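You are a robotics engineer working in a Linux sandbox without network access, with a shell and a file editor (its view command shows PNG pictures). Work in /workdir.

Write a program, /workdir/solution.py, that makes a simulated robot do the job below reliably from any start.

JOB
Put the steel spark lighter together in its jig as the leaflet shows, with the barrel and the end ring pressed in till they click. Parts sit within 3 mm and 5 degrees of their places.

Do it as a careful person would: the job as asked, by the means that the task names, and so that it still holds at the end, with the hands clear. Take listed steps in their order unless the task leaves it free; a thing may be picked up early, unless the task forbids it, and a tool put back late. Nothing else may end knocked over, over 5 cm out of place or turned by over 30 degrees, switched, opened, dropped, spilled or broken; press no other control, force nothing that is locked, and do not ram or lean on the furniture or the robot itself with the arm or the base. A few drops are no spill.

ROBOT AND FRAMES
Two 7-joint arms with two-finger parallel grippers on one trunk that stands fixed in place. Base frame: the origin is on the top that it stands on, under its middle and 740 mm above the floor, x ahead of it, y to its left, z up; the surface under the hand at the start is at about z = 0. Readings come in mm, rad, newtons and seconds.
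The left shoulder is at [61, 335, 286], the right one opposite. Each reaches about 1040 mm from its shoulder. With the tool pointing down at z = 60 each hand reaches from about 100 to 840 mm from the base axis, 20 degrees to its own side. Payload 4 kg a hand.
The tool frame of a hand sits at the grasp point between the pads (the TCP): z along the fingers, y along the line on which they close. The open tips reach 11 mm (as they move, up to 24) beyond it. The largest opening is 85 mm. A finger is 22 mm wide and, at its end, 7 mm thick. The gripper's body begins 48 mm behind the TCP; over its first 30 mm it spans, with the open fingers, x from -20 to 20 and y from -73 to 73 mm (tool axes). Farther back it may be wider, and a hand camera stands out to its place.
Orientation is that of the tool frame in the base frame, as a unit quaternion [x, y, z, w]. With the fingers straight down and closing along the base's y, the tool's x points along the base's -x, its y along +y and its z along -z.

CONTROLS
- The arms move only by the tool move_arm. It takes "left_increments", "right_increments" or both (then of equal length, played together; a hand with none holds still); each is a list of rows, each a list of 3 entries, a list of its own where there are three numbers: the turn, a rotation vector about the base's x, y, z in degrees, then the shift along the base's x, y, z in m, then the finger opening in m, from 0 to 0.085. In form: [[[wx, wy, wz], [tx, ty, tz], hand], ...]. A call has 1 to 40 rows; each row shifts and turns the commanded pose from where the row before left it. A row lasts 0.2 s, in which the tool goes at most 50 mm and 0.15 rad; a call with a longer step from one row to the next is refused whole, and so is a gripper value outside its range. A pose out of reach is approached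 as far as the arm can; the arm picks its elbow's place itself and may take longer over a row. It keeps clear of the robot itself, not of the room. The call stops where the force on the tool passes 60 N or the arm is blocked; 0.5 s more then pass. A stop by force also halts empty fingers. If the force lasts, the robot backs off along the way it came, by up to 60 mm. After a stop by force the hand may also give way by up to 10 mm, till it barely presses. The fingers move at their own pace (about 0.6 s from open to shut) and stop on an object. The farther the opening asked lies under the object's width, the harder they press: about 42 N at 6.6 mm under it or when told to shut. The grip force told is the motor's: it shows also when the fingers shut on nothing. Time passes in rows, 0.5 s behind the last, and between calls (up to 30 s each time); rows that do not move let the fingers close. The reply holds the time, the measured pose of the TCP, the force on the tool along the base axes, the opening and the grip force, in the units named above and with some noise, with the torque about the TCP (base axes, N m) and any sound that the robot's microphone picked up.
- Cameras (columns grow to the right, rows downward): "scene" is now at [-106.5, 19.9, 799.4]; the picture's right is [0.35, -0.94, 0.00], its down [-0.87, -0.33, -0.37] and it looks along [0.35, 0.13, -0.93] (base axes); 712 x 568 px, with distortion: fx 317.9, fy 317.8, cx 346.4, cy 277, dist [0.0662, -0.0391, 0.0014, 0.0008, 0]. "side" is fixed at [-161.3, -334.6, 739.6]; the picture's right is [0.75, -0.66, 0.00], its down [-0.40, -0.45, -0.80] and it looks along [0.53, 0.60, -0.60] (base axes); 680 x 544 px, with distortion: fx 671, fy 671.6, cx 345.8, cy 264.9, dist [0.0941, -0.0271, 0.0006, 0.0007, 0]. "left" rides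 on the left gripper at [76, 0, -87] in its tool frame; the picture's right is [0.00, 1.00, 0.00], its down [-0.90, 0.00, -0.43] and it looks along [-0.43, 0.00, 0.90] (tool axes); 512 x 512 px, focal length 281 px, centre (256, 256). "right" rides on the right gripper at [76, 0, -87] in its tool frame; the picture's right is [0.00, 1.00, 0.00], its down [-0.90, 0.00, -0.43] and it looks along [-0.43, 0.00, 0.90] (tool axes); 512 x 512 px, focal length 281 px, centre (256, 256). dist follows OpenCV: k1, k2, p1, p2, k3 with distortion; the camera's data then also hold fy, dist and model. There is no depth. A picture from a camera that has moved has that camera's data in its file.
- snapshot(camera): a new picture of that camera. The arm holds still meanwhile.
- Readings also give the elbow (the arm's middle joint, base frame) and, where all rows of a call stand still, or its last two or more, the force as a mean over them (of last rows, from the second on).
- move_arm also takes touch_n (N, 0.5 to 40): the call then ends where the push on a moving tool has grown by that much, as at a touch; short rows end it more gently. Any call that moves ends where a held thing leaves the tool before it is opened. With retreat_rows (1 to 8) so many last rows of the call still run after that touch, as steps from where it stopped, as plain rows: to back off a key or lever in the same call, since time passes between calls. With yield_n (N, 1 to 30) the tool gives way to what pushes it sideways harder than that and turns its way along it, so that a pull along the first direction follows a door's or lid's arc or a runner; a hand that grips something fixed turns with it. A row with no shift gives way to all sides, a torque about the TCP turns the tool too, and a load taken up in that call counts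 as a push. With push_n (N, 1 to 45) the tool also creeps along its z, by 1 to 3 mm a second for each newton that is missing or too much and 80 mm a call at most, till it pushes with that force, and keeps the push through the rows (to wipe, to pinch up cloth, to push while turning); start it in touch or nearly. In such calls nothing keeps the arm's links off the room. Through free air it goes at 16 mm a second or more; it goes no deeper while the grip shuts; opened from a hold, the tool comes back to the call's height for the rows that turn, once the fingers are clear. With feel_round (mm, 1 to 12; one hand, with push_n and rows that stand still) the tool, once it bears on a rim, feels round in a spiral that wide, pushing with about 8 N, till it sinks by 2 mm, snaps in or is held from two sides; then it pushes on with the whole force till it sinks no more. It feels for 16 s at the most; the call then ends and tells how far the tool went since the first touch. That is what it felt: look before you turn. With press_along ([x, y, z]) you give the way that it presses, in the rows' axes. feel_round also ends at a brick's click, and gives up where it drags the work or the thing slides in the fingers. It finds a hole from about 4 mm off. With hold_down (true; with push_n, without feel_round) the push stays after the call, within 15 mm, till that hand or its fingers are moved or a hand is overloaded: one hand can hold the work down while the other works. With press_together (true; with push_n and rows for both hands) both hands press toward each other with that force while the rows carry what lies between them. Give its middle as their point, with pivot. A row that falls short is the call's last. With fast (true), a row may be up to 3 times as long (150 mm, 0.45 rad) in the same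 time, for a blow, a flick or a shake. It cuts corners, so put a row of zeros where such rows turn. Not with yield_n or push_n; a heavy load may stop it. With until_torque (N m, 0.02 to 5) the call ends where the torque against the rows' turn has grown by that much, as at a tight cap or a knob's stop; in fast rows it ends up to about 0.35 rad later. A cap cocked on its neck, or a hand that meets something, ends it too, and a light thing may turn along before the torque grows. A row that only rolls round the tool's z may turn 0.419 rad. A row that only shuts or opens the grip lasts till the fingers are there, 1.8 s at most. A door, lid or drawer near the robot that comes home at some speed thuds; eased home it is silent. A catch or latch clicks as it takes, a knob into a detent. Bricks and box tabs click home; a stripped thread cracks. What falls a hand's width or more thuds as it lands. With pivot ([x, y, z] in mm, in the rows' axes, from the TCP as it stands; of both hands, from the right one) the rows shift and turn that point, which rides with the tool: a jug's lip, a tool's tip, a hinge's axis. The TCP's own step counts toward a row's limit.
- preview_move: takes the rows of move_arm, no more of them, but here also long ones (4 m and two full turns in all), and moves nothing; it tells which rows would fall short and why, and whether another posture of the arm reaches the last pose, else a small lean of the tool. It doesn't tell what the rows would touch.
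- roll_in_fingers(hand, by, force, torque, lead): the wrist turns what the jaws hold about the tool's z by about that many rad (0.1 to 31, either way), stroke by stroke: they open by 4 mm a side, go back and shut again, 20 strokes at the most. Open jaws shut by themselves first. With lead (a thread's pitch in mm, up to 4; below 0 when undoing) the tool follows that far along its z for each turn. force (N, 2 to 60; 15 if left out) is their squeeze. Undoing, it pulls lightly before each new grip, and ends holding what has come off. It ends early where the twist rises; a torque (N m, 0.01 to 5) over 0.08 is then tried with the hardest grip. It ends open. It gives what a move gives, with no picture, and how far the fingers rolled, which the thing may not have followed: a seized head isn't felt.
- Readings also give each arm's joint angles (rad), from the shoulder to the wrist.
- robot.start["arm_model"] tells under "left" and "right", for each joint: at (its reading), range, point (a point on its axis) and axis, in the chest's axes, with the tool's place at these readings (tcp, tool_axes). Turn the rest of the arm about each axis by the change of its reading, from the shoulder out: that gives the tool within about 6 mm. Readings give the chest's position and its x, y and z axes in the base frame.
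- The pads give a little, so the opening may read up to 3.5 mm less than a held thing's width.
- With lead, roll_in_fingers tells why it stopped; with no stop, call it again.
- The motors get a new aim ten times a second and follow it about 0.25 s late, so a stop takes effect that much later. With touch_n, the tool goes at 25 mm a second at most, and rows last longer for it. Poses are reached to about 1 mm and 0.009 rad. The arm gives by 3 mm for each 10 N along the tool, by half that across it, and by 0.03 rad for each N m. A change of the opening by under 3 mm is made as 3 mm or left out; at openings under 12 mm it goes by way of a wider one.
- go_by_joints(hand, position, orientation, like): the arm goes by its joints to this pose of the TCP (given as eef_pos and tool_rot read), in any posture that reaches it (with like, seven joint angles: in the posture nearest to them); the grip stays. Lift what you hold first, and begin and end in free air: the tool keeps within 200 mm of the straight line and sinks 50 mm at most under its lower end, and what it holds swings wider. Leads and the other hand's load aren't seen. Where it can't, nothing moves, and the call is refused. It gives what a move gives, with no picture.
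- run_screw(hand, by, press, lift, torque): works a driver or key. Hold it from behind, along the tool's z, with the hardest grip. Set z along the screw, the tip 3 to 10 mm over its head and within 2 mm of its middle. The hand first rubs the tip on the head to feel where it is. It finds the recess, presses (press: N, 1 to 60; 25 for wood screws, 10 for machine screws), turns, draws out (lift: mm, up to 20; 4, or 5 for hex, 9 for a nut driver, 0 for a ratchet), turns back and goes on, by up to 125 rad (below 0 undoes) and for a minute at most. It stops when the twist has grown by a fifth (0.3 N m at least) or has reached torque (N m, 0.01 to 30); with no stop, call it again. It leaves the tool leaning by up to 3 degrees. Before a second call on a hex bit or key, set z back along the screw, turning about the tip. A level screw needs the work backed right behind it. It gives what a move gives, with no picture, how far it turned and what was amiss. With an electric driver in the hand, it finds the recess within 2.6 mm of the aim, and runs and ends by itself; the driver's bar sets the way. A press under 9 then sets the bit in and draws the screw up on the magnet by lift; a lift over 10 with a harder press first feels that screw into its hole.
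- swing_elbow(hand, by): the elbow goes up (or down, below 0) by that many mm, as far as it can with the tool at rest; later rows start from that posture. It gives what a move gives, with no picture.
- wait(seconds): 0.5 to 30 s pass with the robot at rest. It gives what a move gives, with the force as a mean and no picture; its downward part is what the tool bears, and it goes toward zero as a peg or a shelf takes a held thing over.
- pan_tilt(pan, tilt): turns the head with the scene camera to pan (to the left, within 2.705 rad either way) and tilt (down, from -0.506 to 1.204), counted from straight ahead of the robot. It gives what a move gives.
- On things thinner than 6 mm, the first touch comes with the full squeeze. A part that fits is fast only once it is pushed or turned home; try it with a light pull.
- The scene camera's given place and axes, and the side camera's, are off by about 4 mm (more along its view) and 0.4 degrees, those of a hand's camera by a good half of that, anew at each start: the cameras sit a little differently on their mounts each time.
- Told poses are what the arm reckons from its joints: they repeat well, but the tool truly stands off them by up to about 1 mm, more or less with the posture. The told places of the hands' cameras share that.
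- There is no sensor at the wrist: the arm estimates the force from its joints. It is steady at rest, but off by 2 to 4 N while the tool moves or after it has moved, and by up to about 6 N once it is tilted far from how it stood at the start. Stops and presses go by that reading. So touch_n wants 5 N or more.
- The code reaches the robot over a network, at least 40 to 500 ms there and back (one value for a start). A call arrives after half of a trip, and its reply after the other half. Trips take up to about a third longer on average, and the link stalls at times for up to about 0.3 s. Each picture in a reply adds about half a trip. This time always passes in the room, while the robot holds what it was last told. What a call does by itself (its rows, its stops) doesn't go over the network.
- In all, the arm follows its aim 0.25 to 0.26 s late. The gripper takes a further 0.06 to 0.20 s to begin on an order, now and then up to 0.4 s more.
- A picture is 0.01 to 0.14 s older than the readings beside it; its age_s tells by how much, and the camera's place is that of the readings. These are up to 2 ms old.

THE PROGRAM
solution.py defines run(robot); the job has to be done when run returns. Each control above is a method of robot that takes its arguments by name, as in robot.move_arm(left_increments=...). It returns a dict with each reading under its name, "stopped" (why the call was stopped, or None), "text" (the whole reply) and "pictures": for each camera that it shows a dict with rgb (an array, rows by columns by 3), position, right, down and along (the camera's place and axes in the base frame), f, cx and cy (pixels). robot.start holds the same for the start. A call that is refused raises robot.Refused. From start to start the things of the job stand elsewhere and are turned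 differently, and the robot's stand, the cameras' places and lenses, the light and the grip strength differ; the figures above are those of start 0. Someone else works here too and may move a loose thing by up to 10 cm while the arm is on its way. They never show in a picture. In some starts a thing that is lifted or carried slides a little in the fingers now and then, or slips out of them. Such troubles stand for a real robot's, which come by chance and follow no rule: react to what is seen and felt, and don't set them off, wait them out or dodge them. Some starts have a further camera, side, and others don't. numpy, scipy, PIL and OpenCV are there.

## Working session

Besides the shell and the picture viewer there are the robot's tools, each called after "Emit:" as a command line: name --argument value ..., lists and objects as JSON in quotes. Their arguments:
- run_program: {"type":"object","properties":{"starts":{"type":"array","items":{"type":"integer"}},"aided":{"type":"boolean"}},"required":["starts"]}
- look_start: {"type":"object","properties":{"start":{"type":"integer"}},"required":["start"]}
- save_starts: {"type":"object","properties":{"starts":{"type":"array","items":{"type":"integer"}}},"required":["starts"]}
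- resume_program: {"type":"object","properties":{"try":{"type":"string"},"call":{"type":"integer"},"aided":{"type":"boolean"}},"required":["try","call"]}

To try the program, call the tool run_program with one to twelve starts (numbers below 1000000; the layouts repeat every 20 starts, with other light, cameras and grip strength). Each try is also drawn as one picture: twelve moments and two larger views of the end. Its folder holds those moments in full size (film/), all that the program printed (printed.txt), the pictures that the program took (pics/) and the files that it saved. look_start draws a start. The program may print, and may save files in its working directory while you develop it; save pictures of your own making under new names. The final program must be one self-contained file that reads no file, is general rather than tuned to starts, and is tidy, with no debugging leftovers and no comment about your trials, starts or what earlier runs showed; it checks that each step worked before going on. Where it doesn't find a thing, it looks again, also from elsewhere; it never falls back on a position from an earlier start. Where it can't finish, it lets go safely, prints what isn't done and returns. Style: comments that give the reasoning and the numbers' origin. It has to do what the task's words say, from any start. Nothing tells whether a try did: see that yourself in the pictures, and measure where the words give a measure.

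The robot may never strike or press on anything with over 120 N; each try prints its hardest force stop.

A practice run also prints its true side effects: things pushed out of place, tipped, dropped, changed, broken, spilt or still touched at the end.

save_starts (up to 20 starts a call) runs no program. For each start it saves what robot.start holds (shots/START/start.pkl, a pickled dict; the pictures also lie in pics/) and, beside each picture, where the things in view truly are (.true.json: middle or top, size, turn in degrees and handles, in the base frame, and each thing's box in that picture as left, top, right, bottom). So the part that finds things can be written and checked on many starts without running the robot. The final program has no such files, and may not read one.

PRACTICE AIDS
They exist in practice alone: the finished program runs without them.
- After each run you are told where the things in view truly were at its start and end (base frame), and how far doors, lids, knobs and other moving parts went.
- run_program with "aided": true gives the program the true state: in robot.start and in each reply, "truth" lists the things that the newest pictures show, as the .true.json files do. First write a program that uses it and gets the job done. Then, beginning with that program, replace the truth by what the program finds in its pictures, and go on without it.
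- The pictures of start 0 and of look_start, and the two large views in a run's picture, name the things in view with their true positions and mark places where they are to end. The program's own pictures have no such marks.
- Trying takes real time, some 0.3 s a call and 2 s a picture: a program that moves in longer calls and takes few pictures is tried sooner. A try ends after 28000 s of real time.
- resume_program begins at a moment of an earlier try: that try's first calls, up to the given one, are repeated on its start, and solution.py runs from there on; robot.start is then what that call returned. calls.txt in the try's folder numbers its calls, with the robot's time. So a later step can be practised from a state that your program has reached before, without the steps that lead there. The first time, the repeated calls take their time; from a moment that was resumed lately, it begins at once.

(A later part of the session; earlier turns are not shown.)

```bash
cd /workdir && ls -la . src dev runs && wc -l src/* dev/*.py && cat src/10_geometry.py src/20_shapes.py
```

```text
.:
total 10608
drwxr-xr-x  8 agent agent    4096 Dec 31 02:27 .
drwxr-xr-x 22 root  root     4096 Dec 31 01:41 ..
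-rw-r--r--  1 agent agent 2566446 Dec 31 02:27 a.png
-rw-r--r--  1 agent agent 1430023 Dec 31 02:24 b.png
drwxr-xr-x  2 agent agent    4096 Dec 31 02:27 dev
-rw-r--r--  1 agent agent 3292102 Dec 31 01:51 m_side.png
-rw-r--r--  1 agent agent 3511170 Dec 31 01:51 m_side2.png
-rw-r--r--  1 agent agent     716 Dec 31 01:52 mont.py
drwxr-xr-x  2 agent agent    4096 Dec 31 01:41 pics
drwxr-xr-x  9 agent agent    4096 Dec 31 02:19 runs
drwxr-xr-x 22 agent agent    4096 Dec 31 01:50 shots
-rw-r--r--  1 agent agent    4414 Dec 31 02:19 solution.py
drwxr-xr-x  2 agent agent    4096 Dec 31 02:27 src
drwxr-xr-x  3 agent agent    4096 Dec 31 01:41 start0
-rw-r--r--  1 agent agent    1261 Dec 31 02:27 t1.py
-rw-r--r--  1 agent agent    1101 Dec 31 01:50 tab.py

dev:
total 16
drwxr-xr-x 2 agent agent 4096 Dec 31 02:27 .
drwxr-xr-x 8 agent agent 4096 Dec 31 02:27 ..
-rw-r--r-- 1 agent agent 2539 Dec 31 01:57 base.py
-rw-r--r-- 1 agent agent 1533 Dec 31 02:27 ut.py

runs:
total 36
drwxr-xr-x 9 agent agent 4096 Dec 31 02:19 .
drwxr-xr-x 8 agent agent 4096 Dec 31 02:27 ..
drwxr-xr-x 4 agent agent 4096 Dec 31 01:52 002_start0
drwxr-xr-x 4 agent agent 4096 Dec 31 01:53 003_start0
drwxr-xr-x 4 agent agent 4096 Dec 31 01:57 004_start0
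drwxr-xr-x 4 agent agent 4096 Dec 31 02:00 005_start14
drwxr-xr-x 4 agent agent 4096 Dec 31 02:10 006_start14
drwxr-xr-x 4 agent agent 4096 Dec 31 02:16 007_start13
drwxr-xr-x 4 agent agent 4096 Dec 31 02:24 008_start17

src:
total 32
drwxr-xr-x 2 agent agent 4096 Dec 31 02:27 .
drwxr-xr-x 8 agent agent 4096 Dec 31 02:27 ..
-rw-r--r-- 1 agent agent 7408 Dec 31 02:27 10_geometry.py
-rw-r--r-- 1 agent agent 1750 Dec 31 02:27 20_shapes.py
-rw-r--r-- 1 agent agent 9015 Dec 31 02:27 30_fit.py
  212 src/10_geometry.py
   26 src/20_shapes.py
  176 src/30_fit.py
   45 dev/base.py
   27 dev/ut.py
  486 total
import itertools

import cv2
import numpy as np
from scipy.spatial.transform import Rotation

X, Y, Z = np.eye(3)


# --------------------------------------------------------------------------
# Frames (4 x 4 matrices, mm) and solids
# --------------------------------------------------------------------------

def unit(v):
    return v / np.maximum(np.linalg.norm(v, axis=-1, keepdims=True), 1e-9)


def angle(a, b):
    """Degrees between two directions."""
    return float(np.degrees(np.arccos(np.clip(unit(a) @ unit(b), -1, 1))))


def frame(rotation=None, origin=(0, 0, 0)):
    T = np.eye(4)
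    if rotation is not None:
        T[:3, :3] = rotation
    T[:3, 3] = origin
    return T


def shift(*offset):
    return frame(None, np.ravel(offset))


def turn(axis, degrees):
    return frame(Rotation.from_rotvec(unit(axis) * np.radians(degrees)).as_matrix())


def swing(a, b):
    """The shortest turn that takes direction a to direction b."""
    axis = np.cross(a, b)
    return turn(axis if np.linalg.norm(axis) > 1e-9 else X, angle(a, b))


def about(point, T):
    return shift(point) @ T @ shift(-np.asarray(point))


def inv(T):
    return frame(T[:3, :3].T, -T[:3, :3].T @ T[:3, 3])


def apply(T, points):
    return np.asarray(points, float) @ T[:3, :3].T + T[:3, 3]


def turn_vector(A, B):
    """The rotation vector (rad, base axes) that takes frame A's axes to B's."""
    return Rotation.from_matrix(B[:3, :3] @ A[:3, :3].T).as_rotvec()


def heading(v):
    return float(np.degrees(np.arctan2(v[1], v[0])))


def wrap(degrees, period=360):
    return (degrees + period / 2) % period - period / 2


def spaced(a, b, step):
    """Points about `step` apart on the segment from a to b, without its ends."""
    n = max(1, int(np.linalg.norm(b - a) / step))
    return a + (np.arange(n)[:, None] + 0.5) / n * (b - a)


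class Solid:
    """An anticlockwise outline, turned about z (r, z) or drawn along y (x, z).

    `marks` lists the corners of the outline that show as edges in a picture,
    `colour` names the colour class that the solid has, if it has one.
    """

    def __init__(self, outline, y=None, marks=None, colour=None):
        self.outline = np.array(outline, float)
        self.y = y
        self.marks = range(len(outline)) if marks is None else marks
        self.colour = colour
        (u0, z0), (u1, z1) = self.outline.min(0), self.outline.max(0)
        self.low = np.array([u0, y[0], z0] if y else [-u1, -u1, z0])
        self.high = np.array([u1, y[1], z1] if y else [u1, u1, z1])

    def sides(self):
        return zip(self.outline, np.roll(self.outline, -1, 0))

    def distance(self, points, reach):
        """Signed distance of each point; anything beyond `reach` reads as `reach`."""
        result = np.full(len(points), float(reach))
        near = np.all((points > self.low - reach) & (points < self.high + reach), 1)
        if not near.any():
            return result
        x, y, z = points[near].T
        u = x if self.y else np.hypot(x, y)
        squared, inside = np.full(len(u), np.inf), np.zeros(len(u), bool)
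        for (u0, z0), (u1, z1) in self.sides():
            if not self.y and u0 == u1 == 0:
                continue
            du, dz = u1 - u0, z1 - z0
            t = np.clip(((u - u0) * du + (z - z0) * dz) / (du * du + dz * dz), 0, 1)
            squared = np.minimum(squared, (u - u0 - t * du) ** 2 + (z - z0 - t * dz) ** 2)
            if dz:
                inside ^= ((z0 > z) != (z1 > z)) & (u < u0 + (z - z0) * du / dz)
        d = np.sqrt(squared) * np.where(inside, -1, 1)
        if self.y:
            side = np.maximum(self.y[0] - y, y - self.y[1])
            d = np.where((d > 0) & (side > 0), np.hypot(d, side), np.maximum(d, side))
        result[near] = np.minimum(d, reach)
        return result

    def skin(self, step):
        """Points on the surface, about `step` apart, the corners among them."""
        profile = np.vstack([np.vstack([a, spaced(a, b, step)]) for a, b in self.sides()])
        if self.y:
            ys = np.linspace(*self.y, 2 + int((self.y[1] - self.y[0]) / step))
            return np.array([(u, y, z) for u, z in profile for y in ys])
        return np.vstack([circle(r, z, step)[0] for r, z in profile if r > 0])

    def edges(self, eye, step):
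        """Points and tangents of the creases and of the outline as seen from `eye`."""
        curves, lines = [], []
        if self.y:
            for a, b in self.sides():
                lines += [((a[0], y, a[1]), (b[0], y, b[1])) for y in self.y if len(self.marks)]
            for u, z in self.outline[list(self.marks)]:
                lines.append(((u, self.y[0], z), (u, self.y[1], z)))
        else:
            curves = [circle(r, z, step) for r, z in self.outline[list(self.marks)] if r > 0]
            for (r0, z0), (r1, z1) in self.sides():
                if z1 - z0 < 2 or r0 == 0:
                    continue
                # The sight line grazes a cone where it stands square to its normal.
                grazing = (r0 + (r1 - r0) / (z1 - z0) * (eye[2] - z0)) / max(np.hypot(*eye[:2]), 1e-6)
                if abs(grazing) < 1:
                    for a in np.arctan2(eye[1], eye[0]) + np.arccos(grazing) * np.array([-1, 1]):
                        c, s = np.cos(a), np.sin(a)
                        lines.append(((r0 * c, r0 * s, z0), (r1 * c, r1 * s, z1)))
        for a, b in np.array(lines, float):
            points = spaced(a, b, step)
            curves.append((points, np.tile(unit(b - a), (len(points), 1))))
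        return curves


def circle(r, z, step):
    a = np.linspace(0, 2 * np.pi, max(8, int(2 * np.pi * r / step)), endpoint=False)
    c, s = np.cos(a), np.sin(a)
    return np.c_[r * c, r * s, z + 0 * a], np.c_[-s, c, 0 * a]


def box(x, y, z, **options):
    return Solid([(x[0], z[0]), (x[1], z[0]), (x[1], z[1]), (x[0], z[1])], sorted(y), **options)


def rod(r, z, **options):
    return Solid([(0, z[0]), (r, z[0]), (r, z[1]), (0, z[1])], **options)


class Body:
    """Solids at a pose in the base frame."""

    def __init__(self, name, solids, T=None):
        self.name, self.solids = name, solids
        self.T = np.eye(4) if T is None else T
        self.low = np.min([s.low for s in solids], 0)
        self.high = np.max([s.high for s in solids], 0)

    def at(self, T):
        return Body(self.name, self.solids, T)

    @property
    def foot(self):
        return self.T[:3, 3]

    @property
    def axis(self):
        return self.T[:3, 2]

    @property
    def middle(self):
        return apply(self.T, (self.low + self.high) / 2)

    @property
    def top(self):
        return apply(self.T, (0, 0, self.high[2]))

    @property
    def tilt(self):
        return angle(self.axis, Z)

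    def skin(self, step):
        return apply(self.T, np.vstack([s.skin(step) for s in self.solids]))

    def distance(self, points, reach):
        local = apply(inv(self.T), points)
        result = np.full(len(points), float(reach))
        near = np.all((local > self.low - reach) & (local < self.high + reach), 1)
        if near.any():
            result[near] = np.min([s.distance(local[near], reach) for s in self.solids], 0)
        return result


def clearance(points, bodies, reach):
    """The least distance from the points to the bodies, `reach` at the most."""
    return min([b.distance(points, reach).min() for b in bodies], default=reach)


# --------------------------------------------------------------------------
# The kit and the hand. All sizes (mm) are measured in close hand-camera
# pictures. A part's origin is the middle of its foot, z runs up its axis.
# --------------------------------------------------------------------------

def wing(sign):
    outline = [(11.5, 14.5), (16, 17.5), (21, 18.5), (27, 17), (31.5, 13), (32.5, 14), (28, 21), (20, 23), (11.5, 23)]
    return Solid([(sign * x, z) for x, z in outline][::sign], (-6, 6), marks=[5, 6] if sign > 0 else [3, 2], colour="red")


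SHAPES = {name: Body(name, solids) for name, solids in {
    "jig": [rod(48, (0, 10), marks=[1, 2]),
            Solid([(6.8, 10), (16, 10), (16, 92), (13, 92), (13, 86), (6.8, 86)], marks=[1, 2, 3, 5])],
    "grip": [Solid([(7, 0), (12, 0), (12, 24), (10.2, 24), (10.2, 4), (7, 4)], marks=[1, 2, 3, 5], colour="red"),
             wing(1), wing(-1)],
    "barrel": [Solid([(4, 0), (6, 0), (6, 76), (9.5, 77), (9.5, 142), (8, 142), (8, 80), (4, 80)], marks=[1, 3, 4, 5])],
    "electrode": [Solid([(0, 0), (0.7, 0), (0.7, 5), (3.5, 9), (3.5, 76), (0, 76)], marks=[], colour="white"),
                  Solid([(0, 76), (7, 76), (7, 86), (3, 86), (0, 86)], marks=[1, 2, 3], colour="white")],
    "crystal": [Solid([(0, 0), (4.5, 0), (7, 0), (7, 18), (4.5, 18), (0, 18)], marks=[1, 2, 3, 4], colour="yellow")],
    "slug": [rod(7, (0, 14), colour="black")],
    "plunger": [Solid([(0, 0), (6.8, 0), (6.8, 15), (5.2, 15), (5.2, 44), (0, 44)], marks=[1, 2]),
                Solid([(0, 44), (5.5, 44), (5.5, 51), (4, 53), (0, 53)], marks=[1, 3], colour="red")],
    "ring": [Solid([(10, 0), (12.5, 0), (12.5, 12), (6, 12), (6, 8), (10, 8)], marks=[0, 1, 2, 3], colour="black")],
}.items()}
```

```bash
cd /workdir && cat src/30_fit.py dev/ut.py dev/base.py tab.py mont.py t1.py
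```

```text
# --------------------------------------------------------------------------
# Pictures, and fitting bodies to their edges
# --------------------------------------------------------------------------

class View:
    """A picture with its camera's pose. `screens` are the bodies that may hide things."""

    def __init__(self, picture, mount=None, screens=(), hand=None):
        self.rgb = picture["rgb"].astype(np.float32)
        self.f, self.centre = picture["f"], np.array([picture["cx"], picture["cy"]]) - 0.5
        axes = np.column_stack([picture[k] for k in ("right", "down", "along")])
        self.told = frame(Rotation.from_matrix(axes).as_matrix(), picture["position"])
        self.T = self.told if mount is None else self.told @ mount
        self.screens, self.hand = list(screens), hand
        # Light smoothing takes out the grain; slopes are taken relative to the
        # brightness, so that an edge counts alike in light and in shade.
        smooth = cv2.GaussianBlur(self.rgb, (0, 0), 0.6)
        self.slopes = [cv2.Scharr(smooth, -1, dx, 1 - dx) / 32 for dx in (1, 0)]
        self.level = cv2.GaussianBlur(self.rgb.mean(2), (0, 0), 2.5) + 25

    @property
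    def eye(self):
        return self.T[:3, 3]

    def project(self, points):
        local = apply(inv(self.T), points)
        return self.centre + self.f * local[..., :2] / np.maximum(local[..., 2:], 1)

    def ray(self, pixels):
        flat = (np.asarray(pixels, float) - self.centre) / self.f
        return unit(np.concatenate([flat, np.ones_like(flat[..., :1])], -1) @ self.T[:3, :3].T)

    def on_level(self, pixels, z):
        """Where the pixels' rays meet the height z."""
        ray = self.ray(pixels)
        return self.eye + ray * (z - self.eye[2]) / np.minimum(ray[..., 2:], -0.05)

    def scale(self, point):
        """Pixels to a millimetre at that point."""
        return self.f / max(apply(inv(self.T), point)[2], 1)

    def sees(self, points, bodies):
        """Which points lie in the picture with none of the bodies in front of them."""
        pixels = self.project(points)
        seen = np.all((pixels > 4) & (pixels < np.array(self.rgb.shape[1::-1]) - 5), 1)
        # Steps of 1 mm near the point catch the thinnest wall, the barrel's 1.5 mm.
        steps = np.r_[0.7:30:1.0, 30:170:2.5]
        towards = unit(self.eye - points)
        for body in bodies:
            size = np.linalg.norm(body.high - body.low) / 2
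            live = seen & (np.linalg.norm(np.cross(body.middle - points, towards), axis=1) < size)
            if live.any():
                trail = points[live, None] + steps[:, None] * towards[live, None]
                blocked = body.distance(trail.reshape(-1, 3), 0) < -0.12
                seen[live] = ~blocked.reshape(-1, len(steps)).any(1)
        return seen


def sample(image, pixels):
    pixels = pixels.astype(np.float32)
    return cv2.remap(image, pixels[..., 0], pixels[..., 1], cv2.INTER_CUBIC, borderMode=cv2.BORDER_REPLICATE)


class Trace:
    """A body's visible edge points in one view, with the picture's edges across each of them."""

    def __init__(self, view, body, others, width):
        self.view, self.body = view, body
        # A point every 2 pixels or so; big bodies get a few hundred in all.
        step = max(2 / view.scale(body.middle), np.linalg.norm(body.high - body.low) / 120)
        eye = apply(inv(body.T), view.eye)
        curves = [c for s in body.solids for c in s.edges(eye, step)]
        points = apply(body.T, np.vstack([c[0] for c in curves]))
        tangents = np.vstack([c[1] for c in curves]) @ body.T[:3, :3].T
        seen = view.sees(points, [body] + others + view.screens)
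        self.points, tangents = points[seen], tangents[seen]
        self.count = len(self.points)
        if not self.count:
            return
        self.pixels = view.project(self.points)
        along = unit(view.project(self.points + 0.1 * tangents) - self.pixels)
        self.normals = np.c_[-along[:, 1], along[:, 0]]
        # How far each pixel moves across its edge for a millimetre along x, y, z.
        self.gain = np.stack([((view.project(self.points + 0.1 * e) - self.pixels) * self.normals).sum(1) * 10
                              for e in np.eye(3)], 1)
        offsets = np.arange(-width - 1, width + 1.1, 0.5)
        grid = self.pixels[:, None] + offsets[:, None] * self.normals[:, None]
        gx, gy = (sample(g, grid) for g in view.slopes)
        across = ((gx * self.normals[:, :1, None] + gy * self.normals[:, 1:, None]) ** 2).sum(2)
        height = np.sqrt(across)
        a, b, c = height[:, :-2], height[:, 1:-1], height[:, 2:]
        self.offsets = offsets[1:-1] + 0.25 * (a - c) / np.minimum(a - 2 * b + c, -1e-6)
        # Grain gives a relative slope of about 0.02 a pixel; 0.07 counts as half an edge.
        # An edge that runs across the model's counts for nothing.
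        relative = b / sample(view.level, grid[:, 1:-1])
        aligned = (across / ((gx ** 2 + gy ** 2).sum(2) + 1e-6))[:, 1:-1]
        self.strength = ((b > a) & (b >= c)) * relative ** 2 / (relative ** 2 + 0.07 ** 2) * aligned ** 3
        best = np.argsort(-self.strength, 1)[:, :int(3 + width / 2)]
        self.strength = np.take_along_axis(self.strength, best, 1)
        self.offsets = np.take_along_axis(self.offsets, best, 1).clip(-99, 99)

    def match(self, moved, sigma):
        """Weights of the picture's edges, for points that have moved by `moved` pixels."""
        return self.strength * np.exp(-0.5 * ((self.offsets - moved[..., None]) / sigma) ** 2)

    def support(self):
        """The share of the points that lie on an edge of the picture."""
        return float(self.match(np.zeros(self.count), 0.8).max(1).mean()) if self.count else 0.0

    def rows(self, pivot):
        """Pixel motion for a shift (mm) and a turn (rad) about the pivot."""
        return np.c_[self.gain, np.cross(self.points - pivot, self.gain)]


def looseness(mm, degrees, axes=None):
    """The weight matrix of a prior, from its spreads along and about three axes."""
    weights = np.diag(1 / np.r_[np.broadcast_to(mm, 3), np.radians(np.broadcast_to(degrees, 3))] ** 2)
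    both = np.kron(np.eye(2), np.eye(3) if axes is None else axes[:3, :3])
    return both @ weights @ both.T


def nudge(step, pivot):
    return shift(step[:3]) @ about(pivot, frame(Rotation.from_rotvec(step[3:]).as_matrix()))


def fit(views, free, cameras=(), fixed=(), width=5):
    """Move bodies, and cameras, till the bodies' edges lie on those of the pictures.

    free:    (body, prior) pairs; the prior ties the body to the pose it came with.
    cameras: (views, prior) pairs; the views share one error of the camera's
             mount, and the prior is in the camera's axes.
    Edges are sought within `width` pixels. Returns each free body's support.
    """
    bodies = [body for body, _ in free]
    priors = [prior for _, prior in list(free) + list(cameras)]
    prior = np.zeros((6 * len(priors),) * 2)
    for i, block in enumerate(priors):
        prior[6 * i:6 * i + 6, 6 * i:6 * i + 6] = block
    total = np.zeros(len(prior))
    for reach in (width, max(width / 2, 2.5), 2, None):
        traces = [Trace(v, b, [o for o in bodies + list(fixed) if o is not b], reach or 2)
                  for v in views for b in bodies]
        traces = [t for t in traces if t.count]
        if reach is None or not traces:
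            break
        jacobians = []
        for t in traces:
            J = np.zeros((t.count, len(total)))
            i = bodies.index(t.body)
            J[:, 6 * i:6 * i + 6] = t.rows(t.body.middle)
            for i, (group, _) in enumerate(cameras, len(bodies)):
                if t.view in group:
                    J[:, 6 * i:6 * i + 6] = -t.rows(t.view.eye) @ np.kron(np.eye(2), t.view.T[:3, :3])
            jacobians.append(J)
        step = np.zeros(len(total))
        # Edges are matched softly, first from afar and then ever more closely.
        for sigma in np.geomspace(reach / 2, max(reach / 6, 0.5), 10):
            lhs, rhs = prior.copy(), -prior @ total
            for t, J in zip(traces, jacobians):
                weights = t.match(J @ step, sigma)
                mass = weights.sum(1) + 1e-9
                # Neighbouring points err alike, so each counts for a third.
                trust = mass / (mass + 0.25) / (3 * sigma ** 2)
                lhs += J.T @ (J * trust[:, None])
                rhs += J.T @ (trust * (weights * t.offsets).sum(1) / mass)
            step = np.linalg.solve(lhs, rhs)
        total += step
        for i, body in enumerate(bodies):
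            body.T = nudge(step[6 * i:6 * i + 6], body.middle) @ body.T
        for i, (group, _) in enumerate(cameras, len(bodies)):
            for view in group:
                view.T = view.T @ nudge(step[6 * i:6 * i + 6], np.zeros(3))
    return [sum(t.support() * t.count for t in traces if t.body is b)
            / max(sum(t.count for t in traces if t.body is b), 1) for b in bodies]
import glob,json,pickle,sys
import numpy as np,cv2
from mont import mont
np.set_printoptions(precision=2,suppress=True,linewidth=170)
def load_src(upto='99'):
    import types
    m=types.ModuleType('S'); src=''.join(open(f).read() for f in sorted(glob.glob('/workdir/src/*.py')) if f.split('/')[-1][:2]<=upto)
    open('/tmp/S.py','w').write(src); exec(compile(src,'/tmp/S.py','exec'),m.__dict__); return m
def pic(path):
    d=json.load(open(path[:-4]+'.json')); d['rgb']=cv2.imread(path)[:,:,::-1].copy(); return d
def overlay(S,view,bodies,tag='',size=420,margin=10,fixed=(),rot=True,plain=False,centre=None,half=None):
    P=np.vstack([view.project(b.skin(5)) for b in bodies]); c=(P.min(0)+P.max(0))/2; h=(P.max(0)-P.min(0)).max()/2+margin
    if centre is not None: c=np.array(centre,float)
    if half is not None: h=half
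    s=size/(2*h); M=np.array([[s,0,size/2-s*c[0]],[0,s,size/2-s*c[1]]])
    if rot: M=-M+[[0,0,size],[0,0,size]]
    im=cv2.warpAffine(np.ascontiguousarray(view.rgb[:,:,::-1]),M,(size,size),flags=cv2.INTER_CUBIC)
    im=(255*(im.clip(0,255)/255)**0.7).astype(np.uint8)
    if not plain:
      for b in bodies:
        t=S.Trace(view,b,[o for o in list(bodies)+list(fixed) if o is not b],2)
        if not t.count: continue
        m=t.match(np.zeros(t.count),.8).max(1)
        for p,w in zip(t.pixels@M[:,:2].T+M[:,2],m):
            cv2.circle(im,tuple(np.round(p*8).astype(int)),8,(0,255,0) if w>.35 else (255,0,255),-1,cv2.LINE_AA,3)
    cv2.putText(im,tag,(3,13),0,.45,(0,255,255),1)
    return im
import numpy as np, cv2, pickle
from scipy.spatial.transform import Rotation as Rot
np.set_printoptions(precision=2,suppress=True)
DOWN=np.array([[-1.,0,0],[0,1,0],[0,0,-1]])
def Rz(a): return Rot.from_euler('z',a,degrees=True).as_matrix()
def Ry(a): return Rot.from_euler('y',a,degrees=True).as_matrix()
def Rx(a): return Rot.from_euler('x',a,degrees=True).as_matrix()
class Arm:
    def __init__(s,robot,side):
        s.r=robot;s.side=side;s.up(robot.start);s.gap=min(85,s.last[side+'_finger_gap']);s.cp=s.p.copy();s.cR=s.R.copy()
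    def up(s,rep):
        s.last=rep;s.p=np.array(rep[s.side+'_eef_pos'],float);s.R=Rot.from_quat(rep[s.side+'_tool_rot']).as_matrix();return rep
    def go(s,p=None,R=None,gap=None,step=40,rstep=8,hold=0,**k):
        p=s.cp if p is None else np.array(p,float)
        if R is None:R=s.cR
        if gap is not None:s.gap=gap
        d=p-s.cp; w=Rot.from_matrix(R@s.cR.T).as_rotvec(degrees=True)
        n=max(1,int(np.ceil(max(np.linalg.norm(d)/step,np.linalg.norm(w)/rstep))))
        rows=[[list(w/n),list(d/n/1000),s.gap/1000]]*n+[[[0,0,0],[0,0,0],s.gap/1000]]*hold
        for i in range(0,len(rows),40):
            rep=s.up(s.r.move_arm(**{s.side+'_increments':rows[i:i+40]},**k))
            if rep['stopped']: break
        if 'out of reach' in rep['text']: s.say('REACH')
        if rep['stopped'] or 'out of reach' in rep['text'] or 'push_n' in k:
            if rep['stopped'] and np.linalg.norm(d)>0 and 'push_n' not in k:
                u=d/np.linalg.norm(d); s.cp=s.cp+u*((s.p-s.cp)@u); s.cR=R
            else: s.cp=s.p.copy();s.cR=s.R.copy()
        else: s.cp=p.copy();s.cR=R
        return rep
    def fine(s,p,tol=.25,n=5):
        s.go(p,hold=1)
        for i in range(n):
            e=p-s.p
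            if np.linalg.norm(e[:2])<tol: break
            s.go(s.cp+e*[1,1,0]*.8,hold=1)
    def dz(s,d,**k): return s.go(s.cp+[0,0,d],**k)
    def say(s,tag=''):
        L=s.last;sd=s.side
        print(tag,'t',L['clock'],'p',s.p,'F',L[sd+'_force'],'T',L[sd+'_wrist_torque'],'gap',L[sd+'_finger_gap'],L[sd+'_finger_force'],[l[:200] for l in L['text'].split('\n') if not l.startswith(('left_','right_','clock','chest','head','left joints','right joints'))])
    def snap(s):
        return s.r.snapshot(camera=s.side)
    def campose(s,target,dist,R,off=(0,0)):
        along=R@np.array([-.43,0,.903]);down=R@np.array([-.903,0,-.43]);right=R@np.array([0,1.,0])
        v=along+off[0]*right+off[1]*down;v/=np.linalg.norm(v)
        return np.array(target)-dist*v-R@np.array([76,0,-87.])
import json,pickle,glob,sys
import numpy as np
def truth(i):
    d={}
    for f in sorted(glob.glob(f'shots/{i}/pics/*.true.json')):
        for o in json.load(open(f))['things']: d[o['name']]=o
    return d
if __name__=='__main__':
  for i in map(int,sys.argv[1:]):
    s=pickle.load(open(f'shots/{i}/start.pkl','rb'))
    t=truth(i)
    j=np.array(t['upright jig']['centre'])
    print('==',i,'side' in s['pictures'],'jig',j,t['upright jig']['yaw'],'leaf',t['spark lighter leaflet']['centre'],t['spark lighter leaflet']['yaw'],'L',s['left_eef_pos'],'R',s['right_eef_pos'], [n for n in t if n not in ('finger grip','long electrode','piezo crystal','striker slug','push plunger','steel barrel','end ring','upright jig','spark lighter leaflet','spark lighter board')])
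    out=''
    for n in ['finger grip','piezo crystal','striker slug','push plunger','end ring','long electrode','steel barrel']:
        if n not in t: out+=n+' none '; continue
        o=t[n];c=o['centre']
        out+=f" {n.split()[1][:5]}({c[0]-j[0]:.0f},{c[1]-j[1]:.0f},z{c[2]:.0f},y{o['yaw']:.0f},t{o['tilt']})"
    print(out)
import sys,cv2,numpy as np
def mont(files,out,cols=4,scale=1.0,rot=False,crop=None):
    ims=[]
    for f in files:
        im=cv2.imread(f) if isinstance(f,str) else f
        if crop: im=im[crop[1]:crop[3],crop[0]:crop[2]]
        if rot: im=im[::-1,::-1]
        im=cv2.resize(im,None,fx=scale,fy=scale,interpolation=cv2.INTER_CUBIC)
        if isinstance(f,str): cv2.putText(im,f.split('/')[-1][:-4],(4,16),0,.55,(0,255,255),1)
        ims.append(im)
    h=max(i.shape[0] for i in ims);w=max(i.shape[1] for i in ims)
    rows=(len(ims)+cols-1)//cols
    M=np.zeros((rows*h,cols*w,3),np.uint8)
    for k,i in enumerate(ims): M[k//cols*h:k//cols*h+i.shape[0],k%cols*w:k%cols*w+i.shape[1]]=i
    cv2.imwrite(out,M)
from dev.ut import *
S=load_src()
ims=[]
def do(name,files,T,mm=3,deg=.3,cam=True):
    V=[S.View(pic(f)) for f in files]; b=S.SHAPES[name].at(T)
    s=S.fit(V,[(b,S.looseness(mm,deg))],[([v],S.looseness(2.5,.3)) for v in V] if cam else [],width=8)
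    print(name,s,b.foot,b.tilt)
    for v in V: ims.append(overlay(S,v,[b],name,size=490))
r='runs/003_start0/pics/'
do('jig',[r+'006_right.png',r+'010_right.png'],S.shift(315,120,11))
do('grip',[r+'044_left.png'],S.shift(256,320,11)@S.turn(S.Z,69),deg=(.3,.3,3))
do('barrel',[r+'036_right.png',r+'058_left.png'],S.shift(367,218,11),deg=1)
do('electrode',[r+'058_left.png'],S.shift(367,278,11),deg=1)
do('plunger',[r+'031_right.png'],S.shift(439,-81,0))
L=pickle.load(open('runs/008_start17/log.pkl','rb'))
def dl(name,e,T,mm=3,deg=.3):
    v=S.View(e['pic']); b=S.SHAPES[name].at(T); s=S.fit([v],[(b,S.looseness(mm,deg))],width=8);print(name,s,b.foot,b.tilt); ims.append(overlay(S,v,[b],name,size=490))
dl('grip',L[0],S.shift(462,99,11)@S.turn(S.Z,15),deg=(.3,.3,3))
dl('ring',L[5],S.shift(279,2,11))
e=L[11];dl('plunger',e,S.shift(e['A'][0]-[0,0,24.2+45]),deg=2)
L=pickle.load(open('runs/007_start13/log.pkl','rb'))
dl('crystal',L[7],S.shift(200,-136,11));dl('slug',L[5],S.shift(455,41,0))
mont(ims,'a.png',4)
```

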